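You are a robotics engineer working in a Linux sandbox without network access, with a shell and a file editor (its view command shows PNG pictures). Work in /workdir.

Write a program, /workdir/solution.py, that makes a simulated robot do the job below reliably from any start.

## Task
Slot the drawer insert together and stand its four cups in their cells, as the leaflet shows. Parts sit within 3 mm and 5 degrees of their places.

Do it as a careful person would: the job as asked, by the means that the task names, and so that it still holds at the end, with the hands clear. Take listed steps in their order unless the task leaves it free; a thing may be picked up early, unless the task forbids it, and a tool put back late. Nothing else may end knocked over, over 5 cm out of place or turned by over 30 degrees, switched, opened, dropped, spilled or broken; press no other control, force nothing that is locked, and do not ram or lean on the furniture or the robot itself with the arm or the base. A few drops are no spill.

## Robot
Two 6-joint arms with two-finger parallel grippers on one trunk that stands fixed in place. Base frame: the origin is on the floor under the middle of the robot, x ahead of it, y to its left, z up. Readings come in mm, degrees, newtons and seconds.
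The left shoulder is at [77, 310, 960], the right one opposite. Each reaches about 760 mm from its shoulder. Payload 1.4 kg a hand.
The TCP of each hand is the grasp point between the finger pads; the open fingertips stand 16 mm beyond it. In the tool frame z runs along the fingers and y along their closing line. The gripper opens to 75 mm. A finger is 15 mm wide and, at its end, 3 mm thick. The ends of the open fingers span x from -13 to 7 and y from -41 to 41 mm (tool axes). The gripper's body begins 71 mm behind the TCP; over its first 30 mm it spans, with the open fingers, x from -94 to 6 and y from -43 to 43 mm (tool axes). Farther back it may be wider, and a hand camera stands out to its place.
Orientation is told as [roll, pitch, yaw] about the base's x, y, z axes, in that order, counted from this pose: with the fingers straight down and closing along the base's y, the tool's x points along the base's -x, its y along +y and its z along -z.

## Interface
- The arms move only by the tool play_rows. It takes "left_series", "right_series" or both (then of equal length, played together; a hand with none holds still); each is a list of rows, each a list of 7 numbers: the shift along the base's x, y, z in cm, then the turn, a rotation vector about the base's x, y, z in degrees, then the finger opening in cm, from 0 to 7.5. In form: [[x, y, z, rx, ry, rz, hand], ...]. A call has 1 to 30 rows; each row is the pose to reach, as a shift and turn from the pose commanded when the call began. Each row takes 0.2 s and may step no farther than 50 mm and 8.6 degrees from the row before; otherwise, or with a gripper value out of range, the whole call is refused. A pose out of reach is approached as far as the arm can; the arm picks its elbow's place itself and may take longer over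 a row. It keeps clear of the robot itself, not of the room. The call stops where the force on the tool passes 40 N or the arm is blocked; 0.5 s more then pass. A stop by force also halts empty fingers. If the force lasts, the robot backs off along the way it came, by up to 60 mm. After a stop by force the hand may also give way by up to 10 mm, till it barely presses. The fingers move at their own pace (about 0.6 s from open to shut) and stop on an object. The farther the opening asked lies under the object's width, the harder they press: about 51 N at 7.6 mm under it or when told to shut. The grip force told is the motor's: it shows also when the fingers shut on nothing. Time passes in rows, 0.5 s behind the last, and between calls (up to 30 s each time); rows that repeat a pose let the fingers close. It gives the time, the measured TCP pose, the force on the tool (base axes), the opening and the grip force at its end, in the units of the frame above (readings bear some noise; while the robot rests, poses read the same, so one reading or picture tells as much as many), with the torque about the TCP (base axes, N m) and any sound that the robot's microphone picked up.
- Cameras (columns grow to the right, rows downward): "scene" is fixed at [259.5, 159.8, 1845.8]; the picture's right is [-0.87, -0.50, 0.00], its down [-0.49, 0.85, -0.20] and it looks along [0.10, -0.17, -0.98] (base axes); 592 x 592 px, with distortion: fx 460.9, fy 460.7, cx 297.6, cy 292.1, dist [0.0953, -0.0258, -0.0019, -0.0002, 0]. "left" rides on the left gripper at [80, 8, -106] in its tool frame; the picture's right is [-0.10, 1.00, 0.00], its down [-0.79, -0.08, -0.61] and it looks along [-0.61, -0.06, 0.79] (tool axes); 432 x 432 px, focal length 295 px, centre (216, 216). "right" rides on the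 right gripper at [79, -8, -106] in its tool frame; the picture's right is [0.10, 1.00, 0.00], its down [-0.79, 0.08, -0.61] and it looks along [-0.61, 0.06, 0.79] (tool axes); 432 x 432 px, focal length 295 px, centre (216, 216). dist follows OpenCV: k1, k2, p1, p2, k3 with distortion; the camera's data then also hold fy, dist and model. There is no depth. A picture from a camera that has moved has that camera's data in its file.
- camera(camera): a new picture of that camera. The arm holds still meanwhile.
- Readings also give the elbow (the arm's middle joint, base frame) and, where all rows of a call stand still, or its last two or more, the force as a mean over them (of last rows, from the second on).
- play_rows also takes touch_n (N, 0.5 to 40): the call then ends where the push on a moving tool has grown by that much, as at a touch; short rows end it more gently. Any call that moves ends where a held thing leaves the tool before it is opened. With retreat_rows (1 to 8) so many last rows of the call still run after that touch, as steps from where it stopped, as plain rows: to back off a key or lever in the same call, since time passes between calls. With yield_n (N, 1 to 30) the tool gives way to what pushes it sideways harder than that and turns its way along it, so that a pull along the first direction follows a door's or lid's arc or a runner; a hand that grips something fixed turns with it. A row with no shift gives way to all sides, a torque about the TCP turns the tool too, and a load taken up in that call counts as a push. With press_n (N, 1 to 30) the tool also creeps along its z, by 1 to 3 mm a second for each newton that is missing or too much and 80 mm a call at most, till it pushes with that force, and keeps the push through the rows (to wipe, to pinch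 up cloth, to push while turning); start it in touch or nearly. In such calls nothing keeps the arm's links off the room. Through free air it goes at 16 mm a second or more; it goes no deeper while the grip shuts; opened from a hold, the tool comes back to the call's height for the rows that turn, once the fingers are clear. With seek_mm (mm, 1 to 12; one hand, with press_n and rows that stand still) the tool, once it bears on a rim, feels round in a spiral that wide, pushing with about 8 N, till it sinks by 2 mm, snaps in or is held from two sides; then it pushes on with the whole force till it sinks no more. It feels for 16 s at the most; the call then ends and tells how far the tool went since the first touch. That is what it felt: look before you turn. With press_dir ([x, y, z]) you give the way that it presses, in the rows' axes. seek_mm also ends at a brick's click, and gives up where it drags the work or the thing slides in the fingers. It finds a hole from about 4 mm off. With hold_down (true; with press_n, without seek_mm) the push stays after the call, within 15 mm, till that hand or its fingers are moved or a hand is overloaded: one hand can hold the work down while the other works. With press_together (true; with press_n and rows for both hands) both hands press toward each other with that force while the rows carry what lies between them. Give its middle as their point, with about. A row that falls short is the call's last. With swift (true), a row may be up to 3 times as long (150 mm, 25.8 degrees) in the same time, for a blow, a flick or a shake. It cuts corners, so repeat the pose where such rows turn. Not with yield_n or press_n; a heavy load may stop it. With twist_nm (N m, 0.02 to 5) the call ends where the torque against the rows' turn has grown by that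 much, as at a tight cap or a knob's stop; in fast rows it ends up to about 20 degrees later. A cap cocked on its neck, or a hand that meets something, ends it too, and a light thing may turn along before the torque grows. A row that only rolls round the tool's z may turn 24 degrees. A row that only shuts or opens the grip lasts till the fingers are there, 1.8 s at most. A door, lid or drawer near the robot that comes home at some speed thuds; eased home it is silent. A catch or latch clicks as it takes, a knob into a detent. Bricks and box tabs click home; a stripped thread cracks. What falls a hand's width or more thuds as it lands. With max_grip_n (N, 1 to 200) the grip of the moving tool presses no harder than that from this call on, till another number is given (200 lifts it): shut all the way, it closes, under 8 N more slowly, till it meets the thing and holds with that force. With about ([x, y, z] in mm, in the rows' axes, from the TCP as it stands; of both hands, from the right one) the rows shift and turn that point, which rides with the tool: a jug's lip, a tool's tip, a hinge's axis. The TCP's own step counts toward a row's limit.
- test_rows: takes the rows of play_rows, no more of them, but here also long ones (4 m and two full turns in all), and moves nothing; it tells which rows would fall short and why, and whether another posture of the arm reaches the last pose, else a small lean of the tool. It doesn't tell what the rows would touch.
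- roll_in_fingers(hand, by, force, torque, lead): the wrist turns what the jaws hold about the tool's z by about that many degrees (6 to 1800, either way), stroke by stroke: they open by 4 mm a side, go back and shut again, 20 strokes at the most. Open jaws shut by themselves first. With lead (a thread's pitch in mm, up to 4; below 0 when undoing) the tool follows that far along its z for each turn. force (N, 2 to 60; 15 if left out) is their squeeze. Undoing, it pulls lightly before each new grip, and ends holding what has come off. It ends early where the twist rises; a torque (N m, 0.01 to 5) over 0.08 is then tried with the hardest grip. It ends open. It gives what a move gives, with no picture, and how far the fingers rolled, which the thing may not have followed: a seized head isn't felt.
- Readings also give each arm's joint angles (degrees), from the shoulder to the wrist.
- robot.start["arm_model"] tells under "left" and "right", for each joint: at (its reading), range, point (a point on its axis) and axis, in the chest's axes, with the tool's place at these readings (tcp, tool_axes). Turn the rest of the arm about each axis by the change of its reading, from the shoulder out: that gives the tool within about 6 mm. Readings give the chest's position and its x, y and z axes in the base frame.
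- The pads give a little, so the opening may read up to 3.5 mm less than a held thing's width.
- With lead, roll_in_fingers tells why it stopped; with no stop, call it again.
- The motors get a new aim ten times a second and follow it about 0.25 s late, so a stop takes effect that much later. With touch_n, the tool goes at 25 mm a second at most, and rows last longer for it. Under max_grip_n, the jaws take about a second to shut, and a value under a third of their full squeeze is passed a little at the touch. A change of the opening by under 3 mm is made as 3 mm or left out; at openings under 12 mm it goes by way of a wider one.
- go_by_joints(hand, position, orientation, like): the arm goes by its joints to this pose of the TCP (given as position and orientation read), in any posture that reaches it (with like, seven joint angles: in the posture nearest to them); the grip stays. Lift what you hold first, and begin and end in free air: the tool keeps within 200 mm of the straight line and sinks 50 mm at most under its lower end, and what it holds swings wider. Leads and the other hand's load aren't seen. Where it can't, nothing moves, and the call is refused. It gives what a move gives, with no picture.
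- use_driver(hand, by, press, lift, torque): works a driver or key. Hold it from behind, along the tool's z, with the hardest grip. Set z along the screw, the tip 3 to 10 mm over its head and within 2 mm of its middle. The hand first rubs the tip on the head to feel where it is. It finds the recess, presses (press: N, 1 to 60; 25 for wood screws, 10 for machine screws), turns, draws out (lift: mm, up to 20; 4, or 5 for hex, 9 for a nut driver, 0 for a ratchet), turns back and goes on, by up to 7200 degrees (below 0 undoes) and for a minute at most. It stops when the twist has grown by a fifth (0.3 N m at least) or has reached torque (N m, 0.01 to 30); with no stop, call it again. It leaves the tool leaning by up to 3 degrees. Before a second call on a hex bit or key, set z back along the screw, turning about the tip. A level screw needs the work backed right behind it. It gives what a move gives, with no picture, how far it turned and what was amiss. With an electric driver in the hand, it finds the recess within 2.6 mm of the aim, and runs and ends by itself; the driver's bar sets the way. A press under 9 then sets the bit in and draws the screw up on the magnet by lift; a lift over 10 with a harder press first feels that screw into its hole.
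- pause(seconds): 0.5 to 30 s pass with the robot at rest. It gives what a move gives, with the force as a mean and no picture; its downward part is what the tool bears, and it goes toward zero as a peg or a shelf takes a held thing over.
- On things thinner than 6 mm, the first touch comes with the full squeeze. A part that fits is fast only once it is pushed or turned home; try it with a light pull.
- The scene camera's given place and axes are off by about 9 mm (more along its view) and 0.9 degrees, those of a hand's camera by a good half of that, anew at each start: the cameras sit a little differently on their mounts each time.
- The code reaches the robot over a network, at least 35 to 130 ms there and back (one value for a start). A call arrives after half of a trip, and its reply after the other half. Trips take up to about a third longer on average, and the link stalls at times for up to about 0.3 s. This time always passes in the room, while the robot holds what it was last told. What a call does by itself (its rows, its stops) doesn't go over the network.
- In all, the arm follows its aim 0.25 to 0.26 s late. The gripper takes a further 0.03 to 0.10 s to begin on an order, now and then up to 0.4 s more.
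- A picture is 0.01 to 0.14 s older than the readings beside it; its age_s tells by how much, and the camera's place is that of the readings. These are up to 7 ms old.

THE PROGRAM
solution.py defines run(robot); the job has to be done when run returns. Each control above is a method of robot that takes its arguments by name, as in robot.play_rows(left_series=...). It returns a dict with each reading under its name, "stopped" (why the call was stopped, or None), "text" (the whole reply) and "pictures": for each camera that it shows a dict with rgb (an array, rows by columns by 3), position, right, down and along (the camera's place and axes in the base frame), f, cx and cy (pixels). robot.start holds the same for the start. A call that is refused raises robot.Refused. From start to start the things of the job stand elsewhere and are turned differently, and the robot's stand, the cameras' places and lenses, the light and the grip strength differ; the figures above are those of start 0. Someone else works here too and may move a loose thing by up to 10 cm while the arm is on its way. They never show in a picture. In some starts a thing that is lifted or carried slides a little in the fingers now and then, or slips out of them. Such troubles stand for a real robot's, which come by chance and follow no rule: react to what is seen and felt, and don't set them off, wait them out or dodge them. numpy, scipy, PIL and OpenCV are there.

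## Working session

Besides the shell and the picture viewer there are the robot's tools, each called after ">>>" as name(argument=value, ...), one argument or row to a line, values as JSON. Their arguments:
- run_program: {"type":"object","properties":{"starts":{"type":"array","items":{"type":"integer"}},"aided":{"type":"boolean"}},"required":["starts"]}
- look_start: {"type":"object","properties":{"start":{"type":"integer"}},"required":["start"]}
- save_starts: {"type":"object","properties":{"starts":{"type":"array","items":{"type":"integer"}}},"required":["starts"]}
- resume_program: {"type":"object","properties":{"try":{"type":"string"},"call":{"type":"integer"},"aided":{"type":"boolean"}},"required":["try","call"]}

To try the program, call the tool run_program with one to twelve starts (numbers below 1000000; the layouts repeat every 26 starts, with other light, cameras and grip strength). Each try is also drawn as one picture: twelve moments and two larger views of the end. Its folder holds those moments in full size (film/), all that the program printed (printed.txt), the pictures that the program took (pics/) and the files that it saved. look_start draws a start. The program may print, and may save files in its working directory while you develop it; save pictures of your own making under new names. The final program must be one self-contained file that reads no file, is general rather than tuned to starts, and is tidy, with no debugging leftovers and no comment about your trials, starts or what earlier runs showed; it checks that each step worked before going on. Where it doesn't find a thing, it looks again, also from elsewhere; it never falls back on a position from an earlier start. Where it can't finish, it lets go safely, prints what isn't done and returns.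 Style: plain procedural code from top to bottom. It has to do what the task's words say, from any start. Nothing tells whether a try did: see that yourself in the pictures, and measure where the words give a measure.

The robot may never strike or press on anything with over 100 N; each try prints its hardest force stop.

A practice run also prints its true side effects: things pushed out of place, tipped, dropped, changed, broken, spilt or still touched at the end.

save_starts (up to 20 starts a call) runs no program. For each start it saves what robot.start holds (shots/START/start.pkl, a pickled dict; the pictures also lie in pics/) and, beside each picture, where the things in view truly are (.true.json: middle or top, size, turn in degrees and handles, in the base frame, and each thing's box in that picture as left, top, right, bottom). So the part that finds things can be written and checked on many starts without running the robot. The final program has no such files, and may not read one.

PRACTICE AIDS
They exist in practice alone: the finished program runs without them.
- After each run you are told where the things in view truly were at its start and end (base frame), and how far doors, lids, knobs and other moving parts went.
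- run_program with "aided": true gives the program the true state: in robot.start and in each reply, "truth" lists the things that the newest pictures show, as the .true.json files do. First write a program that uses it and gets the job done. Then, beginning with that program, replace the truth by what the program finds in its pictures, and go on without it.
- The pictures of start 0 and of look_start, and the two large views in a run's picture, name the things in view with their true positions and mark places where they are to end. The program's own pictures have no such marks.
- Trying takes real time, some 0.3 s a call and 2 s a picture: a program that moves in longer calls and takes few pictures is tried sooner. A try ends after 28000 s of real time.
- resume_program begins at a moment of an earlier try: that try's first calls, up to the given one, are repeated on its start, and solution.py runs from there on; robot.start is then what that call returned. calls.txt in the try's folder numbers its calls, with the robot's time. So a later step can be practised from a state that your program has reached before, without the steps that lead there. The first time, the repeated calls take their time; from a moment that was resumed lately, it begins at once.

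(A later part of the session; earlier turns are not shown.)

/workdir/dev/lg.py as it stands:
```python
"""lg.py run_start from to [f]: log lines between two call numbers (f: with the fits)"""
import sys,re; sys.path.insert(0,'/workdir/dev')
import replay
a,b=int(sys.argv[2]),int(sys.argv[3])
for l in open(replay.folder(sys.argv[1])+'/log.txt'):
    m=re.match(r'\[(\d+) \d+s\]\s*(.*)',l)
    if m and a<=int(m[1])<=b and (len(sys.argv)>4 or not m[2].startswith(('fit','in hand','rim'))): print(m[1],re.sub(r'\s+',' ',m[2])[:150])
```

```bash
cd /workdir && python3 dev/lg.py 17_178 340 362 f | cut -c1-110 | grep -v "in hand"; python3 dev/lg.py 17_158 352 376 f | cut -c1-110| grep -v "in hand"; python3 dev/tr.py 17 | grep -A4 "start158\|start170\|start181" | cut -c1-200; cat dev/zoom.py | head -40
```

```text
341 fit left u1.0 frame:214/305 tealcup1:11/16
342 fit right u1.6 frame:58/72 tealcup1:16/20
342 step [ 3.86 -0.44 6.67 0.46 -0.41 -0.41] high 7.1 F [-8.4 -8.4 -1.2]
344 fit left u0.7 frame:175/247 tealcup1:5/13
344 fit left u0.9 frame:174/246 tealcup1:5/15
344 fit left u0.6 frame:170/243 tealcup1:2/11
344 fit left u0.7 frame:173/247 tealcup1:5/15
344 fit left u0.8 frame:172/246 tealcup1:3/13
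344 fit left u1.0 frame:170/242 tealcup1:6/20
344 MISSED ['teal cup 1'] -> ['teal cup 1']
344 fit left u0.5 frame:175/248
345 fit right u1.0 frame:62/81 tealcup1:12/14
345 step [ 0.39 0.01 2.13 0.05 -0.05 -0.02] high 2.2 F [-1.5 -2.5 0.6]
348 fit left u0.6 frame:144/203 tealcup1:2/9
349 fit right u0.9 frame:61/82 tealcup1:10/10
349 centre [-0.25 0.05 4.14]
349 tilt [ 0.13 -0.06 0.07] tool [0. 1.]
350 TRUTH held teal cup 1
352 TRUTH open teal cup 1
355 TRUTH risen teal cup 1
356 fit left u1.3 frame:278/395 tealcup1:7/26
356 fit left u1.3 frame:277/395 tealcup1:8/26
356 MISSED ['teal cup 1'] -> ['teal cup 1']
356 fit left u1.3 frame:285/420
356 SEAT teal cup 1 [ 0.66 -0.65 0.02] [-0. 0.01 -0. ] False
356 view right 25 45 325.90
358 fit right u1.0 frame:168/205 tealcup1:11/28
358 fit right u0.8 frame:168/205 tealcup1:13/28
358 MISSED ['teal cup 1'] -> ['teal cup 1']
358 fit right u1.0 frame:178/233
358 AGAIN seat teal cup 1 [ 0.88 -0.08 0.22] [-0.03 0.1 0.29] False
358 view left -55 45 245.90
358 parks right -92.96
361 fit left u1.3 frame:204/256 tealcup1:12/27
361 fit left u1.4 frame:204/256 tealcup1:14/27
361 MISSED ['teal cup 1'] -> ['teal cup 1']
361 fit left u1.3 frame:216/283
361 AGAIN seat teal cup 1 [ 0.84 -0.3 0.25] [-0.01 0.13 0.27] False
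361 MISHAP the teal cup 1 did not stay in its place
361 ===== stand_cup 1
361 view right 15 34 420
354 fit left u1.2 frame:160/240 tealcup1:3/11
354 fit left u0.8 frame:161/242 tealcup1:5/11
354 fit left u0.8 frame:161/244 tealcup1:3/9
354 fit left u0.8 frame:159/239 tealcup1:2/9
354 fit left u0.6 frame:161/243 tealcup1:4/9
354 fit left u1.4 frame:158/237 tealcup1:3/10
354 MISSED ['teal cup 1'] -> ['teal cup 1']
354 fit left u0.6 frame:160/239
355 fit right u1.0 frame:59/76 tealcup1:12/14
355 centre [ 2.55 1.79 10.5 ]
359 fit left u0.9 frame:151/224 tealcup1:2/11
359 fit left u0.6 frame:152/227 tealcup1:2/11
359 fit left u0.8 frame:154/230 tealcup1:3/10
359 fit left u1.3 frame:153/229 tealcup1:2/11
359 fit left u0.7 frame:153/229 tealcup1:3/9
359 fit left u1.4 frame:150/225 tealcup1:2/10
359 MISSED ['teal cup 1'] -> ['teal cup 1']
359 fit left u0.5 frame:151/225
360 fit right u1.4 frame:61/82 tealcup1:11/12
360 centre [-0.32 -1.2 6.03]
362 fit left u0.7 frame:157/233 tealcup1:3/11
362 fit left u0.5 frame:159/236 tealcup1:3/11
362 fit left u0.7 frame:158/237 tealcup1:2/10
362 fit left u0.9 frame:158/235 tealcup1:4/11
362 fit left u0.6 frame:159/238 tealcup1:4/9
362 fit left u1.2 frame:157/236 tealcup1:2/10
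362 MISSED ['teal cup 1'] -> ['teal cup 1']
362 fit left u0.4 frame:158/235
363 fit right u3.0 frame:60/78 tealcup1:11/12
363 centre [1.59 0.59 9.81]
363 tilt [ 0.17 -0.23 -0.08] tool [0. 1.]
364 TRUTH held teal cup 1
366 TRUTH open teal cup 1
369 TRUTH risen teal cup 1
370 fit left u0.9 frame:266/389 tealcup1:3/26
370 fit left u1.4 frame:263/385 tealcup1:9/28
370 MISSED ['teal cup 1'] -> ['teal cup 1']
370 fit left u0.9 frame:269/415
370 SEAT teal cup 1 [-0.7 0.77 -0.05] [-0.03 -0. 0.05] False
370 view right 40 45 245.90
372 fit right u1.5 frame:122/141 tealcup1:6/27
372 fit right u1.9 frame:120/138 tealcup1:21/28
372 MISSED ['teal cup 1'] -> []
372 AGAIN seat teal cup 1 [ 2.72 1.31 -0.3 ] [-0.49 1.01 -0.04] True
372 view left -40 45 245.90
372 parks right -155.86
375 fit left u1.4 frame:225/281 tealcup1:12/27
375 fit left u1.2 frame:226/281 tealcup1:13/27
375 MISSED ['teal cup 1'] -> ['teal cup 1']
375 fit left u1.4 frame:237/308
375 AGAIN seat teal cup 1 [1.66 0.52 0.68] [-0.69 1.25 -0.31] True
375 ===== stand_cup 2
375 ===== white cup 1 [ 580.15 -320.41] [109.5 -30.25]
375 view right -2.25 35 250
## start158
0 vis  [1.59 0.59 9.81] held [ 0.6  0.9 10.   2. ] open [2.6 0.9] risen [2.6 0.9] seat [-0.7  0.8] pre [2.6 0.9] end [2.9 1.6]
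1 vis  [-0.61 0.84 4.18] held [-0.5  0.9  3.   0. ] open [-0.5  0.9] risen [-0.5  0.9] seat [ 0.4 -0.8] pre [-0.5  0.9] end [-0.1  1.5]
2 vis  [-0.47 -0.27 3.15] held [-0.5 -0.5  3.   0. ] open [-0.5 -0.5] risen [-0.5 -0.5] seat [ 0.2 -1.6] pre [-0.5 -0.5] end [-0.1 -0. ]
3 vis  [-0.31 -0.52 3.6 ] held [ 0.4 -0.5  4.   1. ] open [ 1.4 -0.5] risen [ 1.4 -0.5] seat [ 1.1 -0.7] pre [ 1.4 -0.5] end [ 2. -1.]
--
## start170
0 vis  [-0.36 -0.93 8.95] held [ 1.7 -0.4  8.   5. ] open [ 2.7 -1.4] risen [ 2.7 -1.4] seat [ 3.2 -1.3] pre [ 0.7 -0.4] end [ 0.6 -0.5]
1 vis  [-0.15 -0.01 2.9 ] held [-0.4  0.6  2.   0. ] open [-0.4  0.6] risen [-0.4  0.6] seat [-0.1 -0.8] pre [-0.4  0.6] end [-0.3  0.5]
2 vis  [-0.86 -0.18 2.84] held [-0.3  0.2  2.   0. ] open [-0.3  0.2] risen [-0.3  0.2] seat [-0.6 -0.7] pre [-0.3  0.2] end [-0.3 -0.1]
3 vis  [-0.77 -0.34 2.7 ] held [0.6 0.1 3.  1. ] open [0.6 0.1] risen [0.6 0.1] seat [ 1.  -0.5] pre [0.6 0.1] end [ 0.7 -0.1]
--
## start181
0 vis  [0.68 0.1 4.69] held [-1.  -0.5  5.   2. ] open [-2.  -0.5] risen [-2.  -1.5] seat [2.5 0.5] pre [-1.  -1.7] end [-1.5 -0.8]
1 vis  [-0.22 0.07 3.42] held [ 0.1 -0.7  3.   0. ] open [ 0.1 -0.7] risen [ 0.1 -0.7] seat [ 0.6 -0.8] pre [ 0.1 -0.7] end [-0.4  0.2]
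2 vis  [ 0.01 -0.31 4.97] held [ 0.4 -0.2  4.   0. ] open [ 0.4 -0.2] risen [ 0.4 -0.2] seat [ 0.5 -0.5] pre [ 0.  -0.2] end [ 0.6 -0.4]
3 vis  [ 0.1 -0.88 3.95] held [0.1 1.8 4.  1. ] open [0.1 0.8] risen [0.1 0.8] seat [ 0.6 -0.4] pre [0.1 0.8] end [-0.3  0.6]
"""zoom.py run_start call[,call..] : enlarged crops round the cup with the fitted edges"""
import sys; sys.path.insert(0,'/workdir/dev')
import replay,cv2,numpy as np,mt
def crops(k,calls,path=None,size=620):
    d=replay.folder(k); S=replay.module(path or d+'/solution.py'); S.DEV['replay']=True; out={}
    old=S.trace_fit
    def tf(view,found,fit):
        old(view,found,fit); n=len(S.DEV['calls'])
        if n in calls:
            names=list(found); owners=list({p:nm for nm in names for p in S.with_load(nm)}|{nm:nm for nm in names})
            cup=[nm for nm in names if 'cup' in nm][-1]; e=fit['edges']; m=e['owner']==owners.index(cup)
            if not m.any(): return
            P=e['pixels'][m]; c=(P.min(0)+P.max(0))/2; r=(P.max(0)-P.min(0)).max()/2+14; s=size/(2*r)
            M=np.array([[s,0,size/2-s*c[0]],[0,s,size/2-s*c[1]]]); im=cv2.warpAffine(view['picture']['rgb'][...,::-1].copy(),M,(size,size),flags=cv2.INTER_CUBIC)
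            im=(255*(im/255.)**.7).astype(np.uint8)
            f=lambda q:tuple(np.rint((M[:,:2]@q+M[:,2])*16).astype(int).tolist())
            for p,t,su in zip(e['pixels'],e['tangent'],fit['support']): cv2.line(im,f(p-t*.5),f(p+t*.5),(0,255,0) if su>.4 else (255,0,255),1,cv2.LINE_AA,4)
            cv2.putText(im,f'{k} {n}',(4,16),0,.5,(0,255,255),1); out[n]=im
    S.trace_fit=tf
    try: S.run(replay.Replay(d,max(calls)))
    except replay.Done: pass
    return [out[n] for n in calls if n in out]
if __name__=='__main__':
    ims=[]
    for a in sys.argv[1:]:
        k,c=a.split(':'); ims+=crops(k,[int(v) for v in c.split(',')])
    mt.mont(ims,'/workdir/pics/m.png',3,620)
```

```bash
cd /workdir; ls; ls dev; wc -l src/*; cat src/g_hand.py
```

```text
dev
mont.py
pics
runs
shots
solution.py
src
start0
summ.py
V26.pkl
a1.py
a2.py
a3.py
bands.py
base.py
build.py
creep.py
e1.py
e2.py
ed.py
ev.py
ev2.py
fr.py
ih.py
jq.py
kin.py
lg.py
lib.py
lint.py
m1.py
m2.py
m3.py
meet.py
mt.py
ops.py
pk.py
replay.py
shadow.py
sm.py
st.py
t1.py
t2.py
t3.py
t4.py
t5.py
t6.py
tr.py
v1.py
views.py
vis0.py
x1.py
x2.py
x3.py
x4.py
x_lean.py
zl.py
zoom.py
  131 src/a_geom.py
  145 src/b_shapes.py
  188 src/c_state.py
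  292 src/d_vision.py
  249 src/e_motion.py
  170 src/f_find.py
  250 src/g_hand.py
  300 src/h_job.py
   39 src/z_dev.py
 1764 total
# ---------------------------------------------------------------- taking hold and letting go

def carrier(name):
    """The thing that stands on the table and bears this one, or else the thing itself."""
    parent = things[name]["parent"]
    return name if parent is None or parent in HANDS else parent


def close_on(hand, name, grip, hover, opening, widths, force):
    """Come down on a thing under the hand camera's guidance and shut the fingers; grip is the tool's pose on it."""
    def above(height):
        return drawn_in(hand, raised(where(name) @ grip, height))

    set_opening(hand, 75)
    travel(hand, above(hover + 50))
    expected = where(name)
    look(hand, *dict.fromkeys([carrier(name), name]))
    slide(hand, above(hover))
    if name not in look(hand, *dict.fromkeys([carrier(name), name])):
        things[carrier(name)]["known"] = False
        raise Mishap(f"the {name} is not where it was")
    if norm(difference(expected, where(name))[:3]) > 25:
        raise Mishap(f"the {name} has moved")
    set_opening(hand, opening)
    settle(hand, above(hover))
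    slide(hand, where(name) @ grip, pace=7)
    for within in (1.5, 3):
        settle(hand, where(name) @ grip, within, tries=3)
    miss = difference(where(name) @ grip, where(hand))
    if norm(miss[:3]) < 6:
        set_opening(hand, 0, force)
    note("   grip", name, miss, "gap", arms[hand]["gap"], now["reply"][hand + "_gripper_force"])  #DEV
    if not min(widths) - 4 < arms[hand]["gap"] < max(widths) + 2:
        let_go(hand, opening)
        raise Mishap(f"the {hand} hand missed the {name}")


def take(hand, name, grip, hover, opening, force):
    """Grip a part by its two faces; the pads square it up between them."""
    close_on(hand, name, grip, hover, opening, [2 * size_of(name)[1]], force)
    parent = things[name]["parent"]
    if parent != "frame":
        things[name]["grip"] = hand, raised(grip, 2), hover, opening, force
    if parent not in (*HANDS, "frame"):
        things[name]["places"] = [(parent, inv(where(parent)) @ where(name))]
    held = inv(where(hand)) @ where(name)
    across = np.array([0, np.sign(held[1, 1]), 0])
    along = held[:3, 0] * [1, 0, 1] / norm(held[::2, 0])
    put(name, hand, pose(held[:3, 3] * [1, 0, 1], np.array([along, across, np.cross(along, across)]).T), [1.5, 0.4, 1.5, 0.5, 0.8, 0.5])
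    arms[hand]["holds"] = name


def rise(hand, height):
    slide(hand, raised(where(hand), 30), drawn_in(hand, raised(where(hand), height)), pace=12, free=False)


def take_again(name):
    """Lift out a part that sits badly in the frame, by the grip that brought it there."""
    hand, *grip = things[name]["grip"]
    note("   AGAIN", name)  #DEV
    find_frame(hand)
    take(hand, name, *grip)
    rise(hand, 100)


def let_go(hand, opening):
    arms[hand]["holds"] = None
    set_opening(hand, opening)
    rise(hand, 85)
    set_opening(hand, 75)


def tool_for(hand, T):
    """The tool's pose that brings what the hand holds to T."""
    return T @ inv(where(arms[hand]["holds"])) @ where(hand)


# ---------------------------------------------------------------- moving the frame

def shift_frame(x):
    """Slide the frame over the table by its near wall, between the rack and the bar's holder."""
    for _ in range(3):
        find_frame("left")
        goal = pose([x, clear_lane(x), TABLE_Z])
        hand = "left" if goal[1, 3] > 0 else "right"
        close_on(hand, "frame", tool_pose((WALL / 2 - FRAME_X, 30.25 * now["facing"], 44), -90 * SIDE[hand], 15), 46, 36, [WALL], 200)
        grip = inv(where("frame")) @ where(hand)
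        slide(hand, goal @ grip, pace=6, free=False)
        settle(hand, goal @ grip, within=2, tries=1)
        reached = where(hand) @ inv(grip)
        set_on_table("frame", *reached[:2, 3], heading(reached), 4, 2)
        let_go(hand, 36)
        go_to_view(hand, carry(where("frame"), [-20, 0, 40]), -40 * SIDE[hand], 42, 380)
        things["frame"]["known"] = "frame" in look(hand, "frame")
        miss = difference(goal, where("frame"))
        note("   frame", miss)  #DEV
        if known("frame") and norm(miss[:2]) < 12 and abs(miss[5]) < 3:
            return
    raise Mishap("the frame does not slide to its place")


def clear_lane(x):
    """The y at which the frame, at that x, has the most room between the things beside it."""
    sides = np.array([[u, v, 8, 0] for u in np.linspace(-FRAME_X, FRAME_X, 31) for v in (-FRAME_Y, FRAME_Y)])
    middle = (where("rack")[1, 3] - 82 + where("holder")[1, 3] + 14) / 2
    return max(middle + np.arange(-12, 13, 2), key=lambda y: room(sides + [x, y, TABLE_Z, 0], ["table", *with_load("frame")]))


# ---------------------------------------------------------------- putting a part into the frame

def in_frame(x, y, z, yaw):
    """A pose that is told from the frame's FRONT, as the leaflet tells it."""
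    return pose(r=[0, 0, 90 - 90 * now["facing"]]) @ pose([x, y, z], [0, 0, yaw])


def off_seat(name, seat):
    return difference(where("frame") @ seat, where(name))


def watch(name, hand):
    """Measure the held part against the frame with both cameras. Either may have slid a little."""
    sunk = name in CUPS and where(name)[2, 3] < TABLE_Z + FRAME_H - 6   # then too little of it shows
    allow_slide(name, *((0.3, 0.6) if sunk else (1, 25 / size_of(name)[0] + 0.6)))
    loosen("frame", [0.5, 0.5, 0, 0, 0, 0.15])
    seen = look(OTHER[hand], "frame", name) + look(hand, "frame", name)
    note("   in hand", now["x"][things[name]["slot"]])  #DEV
    return "frame" in seen and name in seen


def too_high(name, T):
    """How much higher than at T, in the frame, some corner of the part's foot is."""
    half, thick, _ = size_of(name)
    return carry(inv(where("frame") @ T) @ where(name), corners([-half, half, -thick, thick, 0, 0]))[:, 2].max()


def lower_in(hand, name, steps):
    """Line the held part up at the first of some poses in the frame and lower it through the others."""
    for attempt in range(5):
        goal = tool_for(hand, where("frame") @ steps[0])
        slide(hand, goal)
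        settle(hand, goal, tries=2)
        sure = watch(name, hand)
        miss = off_seat(name, steps[0])
        note("   hover", miss, sure)  #DEV
        if attempt and sure and norm(miss[:3]) < 2.5 and norm(miss[3:]) < 1.5:
            break
    if not sure or norm(miss[:3]) > 5:
        return False
    for T in steps[1:]:
        slide(hand, tool_for(hand, where("frame") @ T), pace=4, free=False)
        watch(name, hand)
        note("   step", off_seat(name, T), "high %.1f" % too_high(name, T), "F", np.array(now["reply"][hand + "_ft_force"]))  #DEV
        if too_high(name, T) > 7.5:
            return False
    return True


def centre(hand, name, seat):
    """Hold a cup in the middle of its cell, just over the floor, and with the fingertips clear of the walls."""
    for _ in range(4):
        balls = fine_balls(hand, tool_for(hand, where("frame") @ seat), arms[hand]["gap"])
        goal = raised(seat, max(4, TABLE_Z + FRAME_H + 3 - (balls[:, 2] - balls[:, 3]).min()))
        settle(hand, tool_for(hand, where("frame") @ goal), within=1, tries=3)
        watch(name, hand)
        note("   centre", seat[:3, :3] @ off_seat(name, seat)[:3])  #DEV
        if norm(off_seat(name, seat)[:2]) < 1.1:
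            return


def is_seated(name, seat, within):
    miss = off_seat(name, seat)
    return norm(miss[:2]) < within and too_high(name, seat) < within + 0.5 and norm(miss[3:]) < 4


def top_ends(name, T):
    half, _, height = size_of(name)
    return carry(T, [[-half, 0, height + 5], [half, 0, height + 5]])


def bring_over(hand, name, seat, askew):
    """Carry the held part over its seat, and the other hand's camera to where it sees both."""
    watcher, half = OTHER[hand], size_of(name)[0]
    find_frame(watcher)
    high, low = (drawn_in(hand, tool_for(hand, raised(where("frame") @ seat, lift))) for lift in (100 - seat[2, 3], 0))
    travel(hand, high)
    yaw = -SIDE[watcher] * (askew + (20 if abs(seat[1, 0]) > 0.5 else 75))
    go_to_view(watcher, top_ends(name, where("frame") @ seat), yaw, 50, 240 + half / 2, [high, low])
    allow_slide(name, 3, 100 / half + 1)
    things["frame"]["known"] = "frame" in look(watcher, "frame", name) + look(hand, "frame", name)
    return known("frame")


def release(hand, name, seat, opening, within):
    """Let go of a part in its seat and measure it there, if in doubt from more sides. True if it sits well."""
    if name in CUPS:
        centre(hand, name, seat)
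        note("   tilt", off_seat(name, seat)[3:], "tool", (inv(where("frame")) @ where(hand))[:2, 1]); truth("held", name); arms[hand]["holds"] = None; set_opening(hand, opening); truth("open", name)  #DEV
    put(name, "frame", seat, [2.5, 2.5, 0.5, 0.3, 0.3, 1] if name in CUPS else [1, 1, 1.5, 0.7, 0.5, 0.5])
    let_go(hand, opening)
    if name in CUPS: truth("risen", name)  #DEV
    seen = False
    for viewer, yaw in ((OTHER[hand], None), (hand, 40), (OTHER[hand], 40)):
        if yaw:
            go_to_view(viewer, top_ends(name, where(name)), -yaw * SIDE[viewer], 35, 220 + size_of(name)[0])
        seen |= name in look(viewer, "frame", name)
        note("   SEAT" if yaw is None else "   AGAIN seat", name, seat[:3, :3] @ off_seat(name, seat)[:3], off_seat(name, seat)[3:], seen)  #DEV
        if seen and is_seated(name, seat, within):
            return True
    things[name]["known"] = seen
    if not seen:
        raise Mishap(f"the {name} did not stay in its place")
    return False


def insert(hand, name, seat, steps, opening):
    """Put the held part into its seat by some poses on the way. Begin anew if it catches or then sits badly."""
    things[name]["places"][1:] = [("frame", seat)]
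    for attempt in range(4):
        if not arms[hand]["holds"]:
            take_again(name)
        if not bring_over(hand, name, seat, 20 * (attempt % 2)):
            continue
        if not lower_in(hand, name, [seat @ step for step in steps]):
            note("   NOT IN")  #DEV
            rise(hand, max(30, 90 - seat[2, 3] - off_seat(name, seat)[2]))
        elif release(hand, name, seat, opening, 2.5 + 0.3 * attempt):
            return mark_done(name, seat)
    raise Mishap(f"the {name} does not go into its place")


def mark_done(name, seat):
    put(name, "frame", seat, np.zeros(6))
    now["done"][name] = seat


def find_dropped(hand):
    """Withdraw a hand that has lost its part; look for the part where it came from or where it was to go."""
    name, arms[hand]["lost"] = arms[hand]["lost"], None
    let_go(hand, arms[hand]["opening"])
    truth("dropped", name)  #DEV
    last = where(name)
    parent, T = min(things[name]["places"], key=lambda place: norm((where(place[0]) @ place[1] - last)[:2, 3]))
    go_to_view(hand, top_ends(name, where(parent) @ T), -35 * SIDE[hand], 35, 240 + size_of(name)[0])
    put(name, parent, T, [5, 1, 0.5, 1.5, 0.3, 0.5] if parent else [8, 8, 0.1, 0.03, 0.03, 10])
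    things[name]["known"] = name in look(hand, *dict.fromkeys([carrier(name), name]))
    note("   DROPPED", name, parent, known(name), difference(where(parent) @ T, where(name)))  #DEV
    if parent == "frame" and known(name) and is_seated(name, T, 2.2):
        mark_done(name, T)
```

```bash
cd /workdir; cat src/h_job.py
```

```text
# ---------------------------------------------------------------- dividers and bar

WORK_X = 435   # where both arms reach all of the frame
BOARDS = {"short 1": (SHORT_GROOVES[0], 0, FLOOR, 90), "short 2": (SHORT_GROOVES[1], 0, FLOOR, 90),
          "long 1": (0, LONG_GROOVES[0], FLOOR, 0), "long 2": (0, LONG_GROOVES[1], FLOOR, 0),
          "long 3": (0, LONG_GROOVES[2], FLOOR, 0), "bar": (BAR_X, 0, 34, 90)}


def board_grip(hand, name, seat, choices):
    """The first grip, of some places along the board and leans, that leaves the arm bent over the seat."""
    grips = [tool_pose((x, 0, 31 if name == "bar" else 38), 0 if x < 0 else 180, lean) for x, lean in choices]
    return next((grip for grip in grips if reachable(hand, raised(where("frame") @ seat, 65) @ grip, 490)), grips[-1])


def hand_over(name, grip):
    """Pass a long divider from the left hand to the right one, which turns it end for end."""
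    crosswise = pose([400, -15, TABLE_Z + 130], [0, 0, -90])
    travel("left", tool_for("left", crosswise))
    go_to_view("right", carry(where(name), [20, 0, 30]), 25, 55, 300, [where("left")])
    allow_slide(name, 3, 2)
    look("right", name)
    take("right", name, grip, 42, 28, 200)
    arms["left"]["holds"] = None
    set_opening("left", 28)
    slide("left", pose([0, 40, 60]) @ where("left"))
    set_opening("left", 75)


def board_steps(name, seat, first):
    """One end goes in first and is set against the frame; then the other end comes down."""
    entry, slope = FRAME_H - seat[2, 3], size_of(name)[0] * np.radians(3)
    steps = [(-1.3, entry + 6 + slope, 3), (-1.3, entry - 7 + slope, 3), (3, entry - 10 + slope, 3), (2, entry - 10, 0)]
    steps += [(0, lift, 0) for lift in (entry / 2 + 3, entry / 2 - 9) if lift < entry - 12] + [(0, -3, 0)]
    return [pose([first * shift, 0, lift], [0, first * tilt, 0]) for shift, lift, tilt in steps]


def fit_board(name):
    if name in now["done"]:
        return
    if not things[name]["known"]:
        raise Mishap(f"cannot find the {name}")
    lengthwise = name.startswith("long")
    turned = lengthwise and now["facing"] < 0
    hand = "right" if turned or name == "bar" else "left"
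    seat = in_frame(*BOARDS[name])
    if not lengthwise:
        seat = pose(seat[:3, 3], [0, 0, -90 * SIDE[hand]])
    if things[name]["parent"] == "holder":
        find_holder()
        take("right", name, board_grip("right", name, seat, [(-30, 20), (-30, 28), (-88, 28)]), 62, 22, 200)
        rise("right", 110)
    elif things[name]["parent"] == "rack":
        find_rack()
        choices = [(-83, 28)] if turned else [(-35, 28), (-88, 28), (-88, 35)]
        take("left", name, board_grip("left", name, seat, choices), 42, 22, 200)
        rise("left", 110)
    if turned and arms["left"]["holds"]:
        hand_over(name, board_grip("right", name, seat, [(46.5, 28), (108, 28)]))
    insert(hand, name, seat, board_steps(name, seat, -1 if lengthwise and not turned else 1), 22)


# ---------------------------------------------------------------- cups

CELLS = [("teal", 109.5, 90.75), ("white", 109.5, -30.25), ("white", 46.5, 30.25), ("teal", 46.5, -90.75)]
LEANS = np.arange(10, 61, 5)
CUP_FORCE = 45


def cup_grip(lean):
    """The fingertips reach less far down the cup than it stands out of its cell."""
    sin, cos = np.sin(np.radians(lean)), np.cos(np.radians(lean))
    return tool_pose((-20 * sin, 0, CUP_H - 13.5 + 17 * cos + 5 * sin), 0, lean)


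def cup_steps(hand, T):
    """The corner towards the arm dips into the cell at T and is set against its walls; then the cup is righted."""
    side = np.sign(carry(inv(T), shoulder_axis(hand))[1])
    corner = np.array([-CUP_FOOT, side * CUP_FOOT, 0])
    steps = [(3, 57, 7), (3, 45, 7), (-2.5, 45, 7), (-2, 37, 0), (0, 16, 0)]
    return [pose(corner + [shift, -side * shift, lift], [-side * tilt, -tilt, 0]) @ pose(-corner) for shift, lift, tilt in steps]


def grip_costs(hand, name, T, in_cell=False):
    """How awkward it is to hold the cup at T, for each of its sides and each lean of the hand."""
    costs = np.full((4, len(LEANS)), np.inf)
    outward = T[:2, 3] - shoulder_axis(hand)[:2]
    for side in range(4):
        askew = abs(wrap(heading(T) + 90 * side - np.degrees(np.arctan2(outward[1], outward[0]))))
        cup = T @ pose(r=[0, 0, 90 * side])
        poses = [raised(cup, 8), cup @ cup_steps(hand, cup)[0], raised(cup, 39)] if in_cell else [cup]
        for k, lean in enumerate(LEANS if askew < 95 else ()):
            tools = [place @ cup_grip(lean) for place in poses]
            if all(reachable(hand, tool, 510) for tool in tools):
                stretch, space = joints_for(hand, tools[-1])[1], room(fine_balls(hand, tools[0], 72), [name])
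                if space > 2:
                    costs[side, k] = (((lean - 22) / 20) ** 2 + (askew / 70) ** 2 + (max(0, stretch - 470) / 18) ** 2
                                      + (max(0, 14 - space) / 6) ** 2)
    return costs


def best_carry(starts, ends):
    """The least awkward way between two tables of costs: cost, hand, side at the start, side at the end, lean."""
    options = []
    for hand in starts:
        total = starts[hand][:, None] + ends[hand][None]
        first, last, k = np.unravel_index(total.argmin(), total.shape)
        options.append((total.min(), hand, first, last, LEANS[k]))
    return min(options)


def free_spots(name):
    """Places on the table, right of the frame, where a part can be stood meanwhile; the roomiest first."""
    half, thick, _ = size_of(name)
    y = where("frame")[1, 3]
    line = [[x, 0, 10] for x in np.linspace(thick - half, half - thick, 9)]
    spots = [pose([u, v, TABLE_Z], [0, 0, yaw])
             for u in range(380, 601, 44) for v in y - np.arange(215, 316, 33) for yaw in (0, 30, 60)]
    spaces = [room(np.c_[carry(spot, line), np.full(9, 1.4 * thick)], [name, "table"]) for spot in spots]
    return [spots[k] for k in np.argsort(np.negative(spaces), kind="stable")
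            if spaces[k] > 20 and carry(spots[k], line)[:, 0].min() > TABLE_EDGE + 30]


def plan_carry(name, seat):
    """How to carry the cup straight to its seat, or else to a spot from which it can be; then also that spot."""
    here = {hand: grip_costs(hand, name, where(name)) for hand in HANDS}
    if min(costs.min() for costs in here.values()) > 7.5:
        return None
    there = {hand: grip_costs(hand, name, where("frame") @ seat, True) for hand in HANDS}
    plans = [(*best_carry(here, there), None)]
    for spot in free_spots(name):
        if min(plans, key=lambda plan: plan[0])[0] < 7:
            break
        between_stop = {hand: grip_costs(hand, name, spot) for hand in HANDS}
        first, second = best_carry(here, between_stop), best_carry(between_stop, there)
        plans.append((0.4 * first[0] + second[0] + 2, *first[1:], spot))
    plan = min(plans, key=lambda plan: plan[0])
    note("   plan", len(plans), "%.1f" % plans[0][0], "%.1f" % plan[0], *plan[1:5], None if plan[5] is None else plan[5][:2, 3])  #DEV
    return plan[1:] if plan[0] < np.inf else None


def plan_drag(hand, name):
    """A pinch on the cup's near corners, which may be somewhat askew to its sides, and a shift towards the arm."""
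    inward = (shoulder_axis(hand) - where(name)[:3, 3]) * [1, 1, 0]
    options = []
    for twist, overlap, lean, way, length in product(range(-30, 31, 10), (20, 15, 11, 8, 5), (46, 54, 62, 69), (0, -30, 30), (100, 60)):
        cost = (12 / overlap) ** 2 + (twist / 22) ** 2 + (lean / 67) ** 4 + abs(way) / 60 + 60 / length
        options.append((cost, twist, overlap, lean, pose(turn([0, 0, way]) @ inward * length / norm(inward))))
    for cost, twist, overlap, lean, shift in sorted(options, key=lambda option: option[0]):
        corner = np.sqrt(2) * (CUP_RIM - CUP_ROUND) * np.sin(np.radians(abs(twist) - 45))
        grip = cup_grip(lean)
        grip[:2, 3] = corner + overlap - 18, 2 * np.sign(twist)
        for side in range(4):
            turned = pose(r=[0, 0, 90 * side + twist]) @ grip
            tool = where(name) @ turned
            if tool[:3, 2] @ inward < 0 and reachable(hand, tool, 508):
                balls = [fine_balls(hand, between(tool, shift @ tool, share), 75) for share in (0, 0.3, 0.6, 1)]
                if room(np.vstack([*balls, [*carry(shift @ where(name), [0, 0, 45]), 40]]), [name]) > 2:
                    note("   drag", "%.1f" % cost, twist, overlap, lean, shift[:2, 3])  #DEV
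                    return turned, shift
    raise Mishap(f"the {name} is out of reach")


def draw_near(hand, name):
    grip, shift = plan_drag(hand, name)
    close_on(hand, name, grip, 30, 75, [49, 64], 15)
    start, moved = where(hand), shift @ where(name)
    slide(hand, raised(shift @ start, 2), shift @ start, pace=5, free=False)
    set_on_table(name, *moved[:2, 3], heading(moved), 8, 12)
    let_go(hand, 75)


def set_down(hand, name, spot):
    travel(hand, drawn_in(hand, tool_for(hand, raised(spot, 100))))
    slide(hand, tool_for(hand, raised(spot, 16)))
    settle(hand, tool_for(hand, raised(spot, 16)), within=2, tries=1)
    slide(hand, tool_for(hand, raised(spot, -3)), pace=3, free=False)
    set_on_table(name, *where(name)[:2, 3], heading(where(name)), 3, 3)
    let_go(hand, 2 * size_of(name)[1] + 20)


def set_aside(hand):
    """Stand what the hand holds on a free spot, or else where it came from."""
    name = arms[hand]["holds"]
    sides = [spot @ pose(r=[0, 0, yaw]) for spot in free_spots(name) for yaw in range(0, 360, 90 if name in CUPS else 180)]
    for T in sides:
        if reachable(hand, tool_for(hand, T)) and room(fine_balls(hand, tool_for(hand, T), 72), [name]) > 5:
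            return set_down(hand, name, T)
    parent, T = things[name]["places"][0]
    set_down(hand, name, where(parent) @ T)


def empty_hands():
    for hand in HANDS:
        if arms[hand]["holds"]:
            set_aside(hand)


def look_at_cup(name):
    """Measure a cup and its neighbours from close by."""
    middle = carry(where(name), [0, 0, CUP_H / 2])
    outward = middle - shoulder_axis("right")
    go_to_view("right", middle, np.degrees(np.arctan2(outward[1], outward[0])), 35, 250)
    view = snap("right")
    loose = [cup for cup in CUPS if cup not in now["done"] and norm(where(cup)[:2, 3] - middle[:2]) < 150]
    for cup in loose:
        loosen(cup, [4, 4, 0, 0, 0, 6])
    if name not in observe(view, loose):
        things[name]["known"] = False
        spot_cups(view)
        raise Mishap(f"the {name} is not where it was")


def stand_cup(number):
    """Stand the nearest of the loose cups in the farthest free cell of its colour, so that that many are in."""
    for _ in range(5):
        if sum(cup in now["done"] for cup in CUPS) >= number:
            return
        for cup in with_load("frame"):
            if cup in CUPS and cup not in now["done"]:
                take_again(cup)
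        empty_hands()
        find_cups()
        name = min((cup for cup in CUPS if cup not in now["done"]), key=lambda cup: norm(where(cup)[:3, 3] - shoulder_axis("right")))
        seats = [in_frame(x, y, FLOOR, 0) for colour, x, y in CELLS if name.startswith(colour)]
        seat = max((seat for seat in seats if all(norm(seat[:3, 3] - taken[:3, 3]) > 1 for taken in now["done"].values())),
                   key=lambda seat: seat[0, 3] + seat[1, 3])
        note("=====", name, where(name)[:2, 3], seat[:2, 3])  #DEV
        look_at_cup(name)
        plan = plan_carry(name, seat)
        if plan is None:
            draw_near("right", name)
            continue
        hand, first, last, lean, spot = plan
        set_on_table(name, *where(name)[:2, 3], heading(where(name)) + 90 * first, 3, 3)
        take(hand, name, cup_grip(lean), 45, 72, CUP_FORCE)
        rise(hand, 105)
        look(hand, name)
        quarter = pose(r=[0, 0, 90 * last])
        if spot is None:
            return insert(hand, name, seat @ quarter, cup_steps(hand, where("frame") @ seat @ quarter), 64)
        set_down(hand, name, spot @ quarter)
    raise Mishap(f"the {name} cannot be brought to its cell")


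# ---------------------------------------------------------------- the job

def survey():
    for hand in HANDS:
        fit = match(snap(hand), [hand + " fingers"])
        if fit and fit["share"] > 0.55:
            accept(fit)
    spot_frame(snap("scene"))


def persist(step, *arguments):
    """Do a step, beginning it again after each mishap. False if it fails for good."""
    for attempt in range(5):
        now["variation"] = now["random"].normal(size=3) * 0.2 * attempt
        note("=====", step.__name__, *arguments)  #DEV
        try:
            for hand in HANDS:
                if arms[hand]["lost"]:
                    find_dropped(hand)
            step(*arguments)
            return True
        except Mishap as mishap:
            note("MISHAP", mishap)  #DEV
            reason = mishap
    print(f"Gave up: {reason}.")
    return False


def find_parts():
    find_frame("left")
    find_front()
    find_rack()
    find_holder()
    find_cups()


def run(robot):
    begin(robot)
    survey()
    if persist(find_parts):
        home = where("frame")[0, 3] - 15
        if persist(shift_frame, WORK_X) and all(persist(fit_board, name) for name in BOARDS):
            all(persist(stand_cup, number + 1) for number in range(len(CUPS)))
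        persist(empty_hands)
        truth("before push", None)  #DEV
        persist(shift_frame, home)
    for cup in CUPS:  #DEV
        if cup in now["done"]: put(cup, "frame", now["done"][cup], [2.5, 2.5, 0.5, 0.3, 0.3, 1])  #DEV
    for hand in HANDS:  #DEV
        go_to_view(hand, carry(where("frame") @ in_frame(78, 0, 60, 0), [0, 0, 0]), -40 * SIDE[hand], 35, 300); look(hand, "frame", *[c for c in CUPS if c in now["done"]])  #DEV
    for cup in CUPS:  #DEV
        if cup in now["done"]: note("END", cup, now["done"][cup][:2, 3], now["done"][cup][:3, :3] @ off_seat(cup, now["done"][cup])[:3])  #DEV
    persist(park)
    truth("end", None)  #DEV
    missing = [name for name in (*BOARDS, *CUPS) if name not in now["done"]]
    print(f"Not in place: {', '.join(missing)}." if missing else "All dividers, the bar and the cups are in their places.")
```

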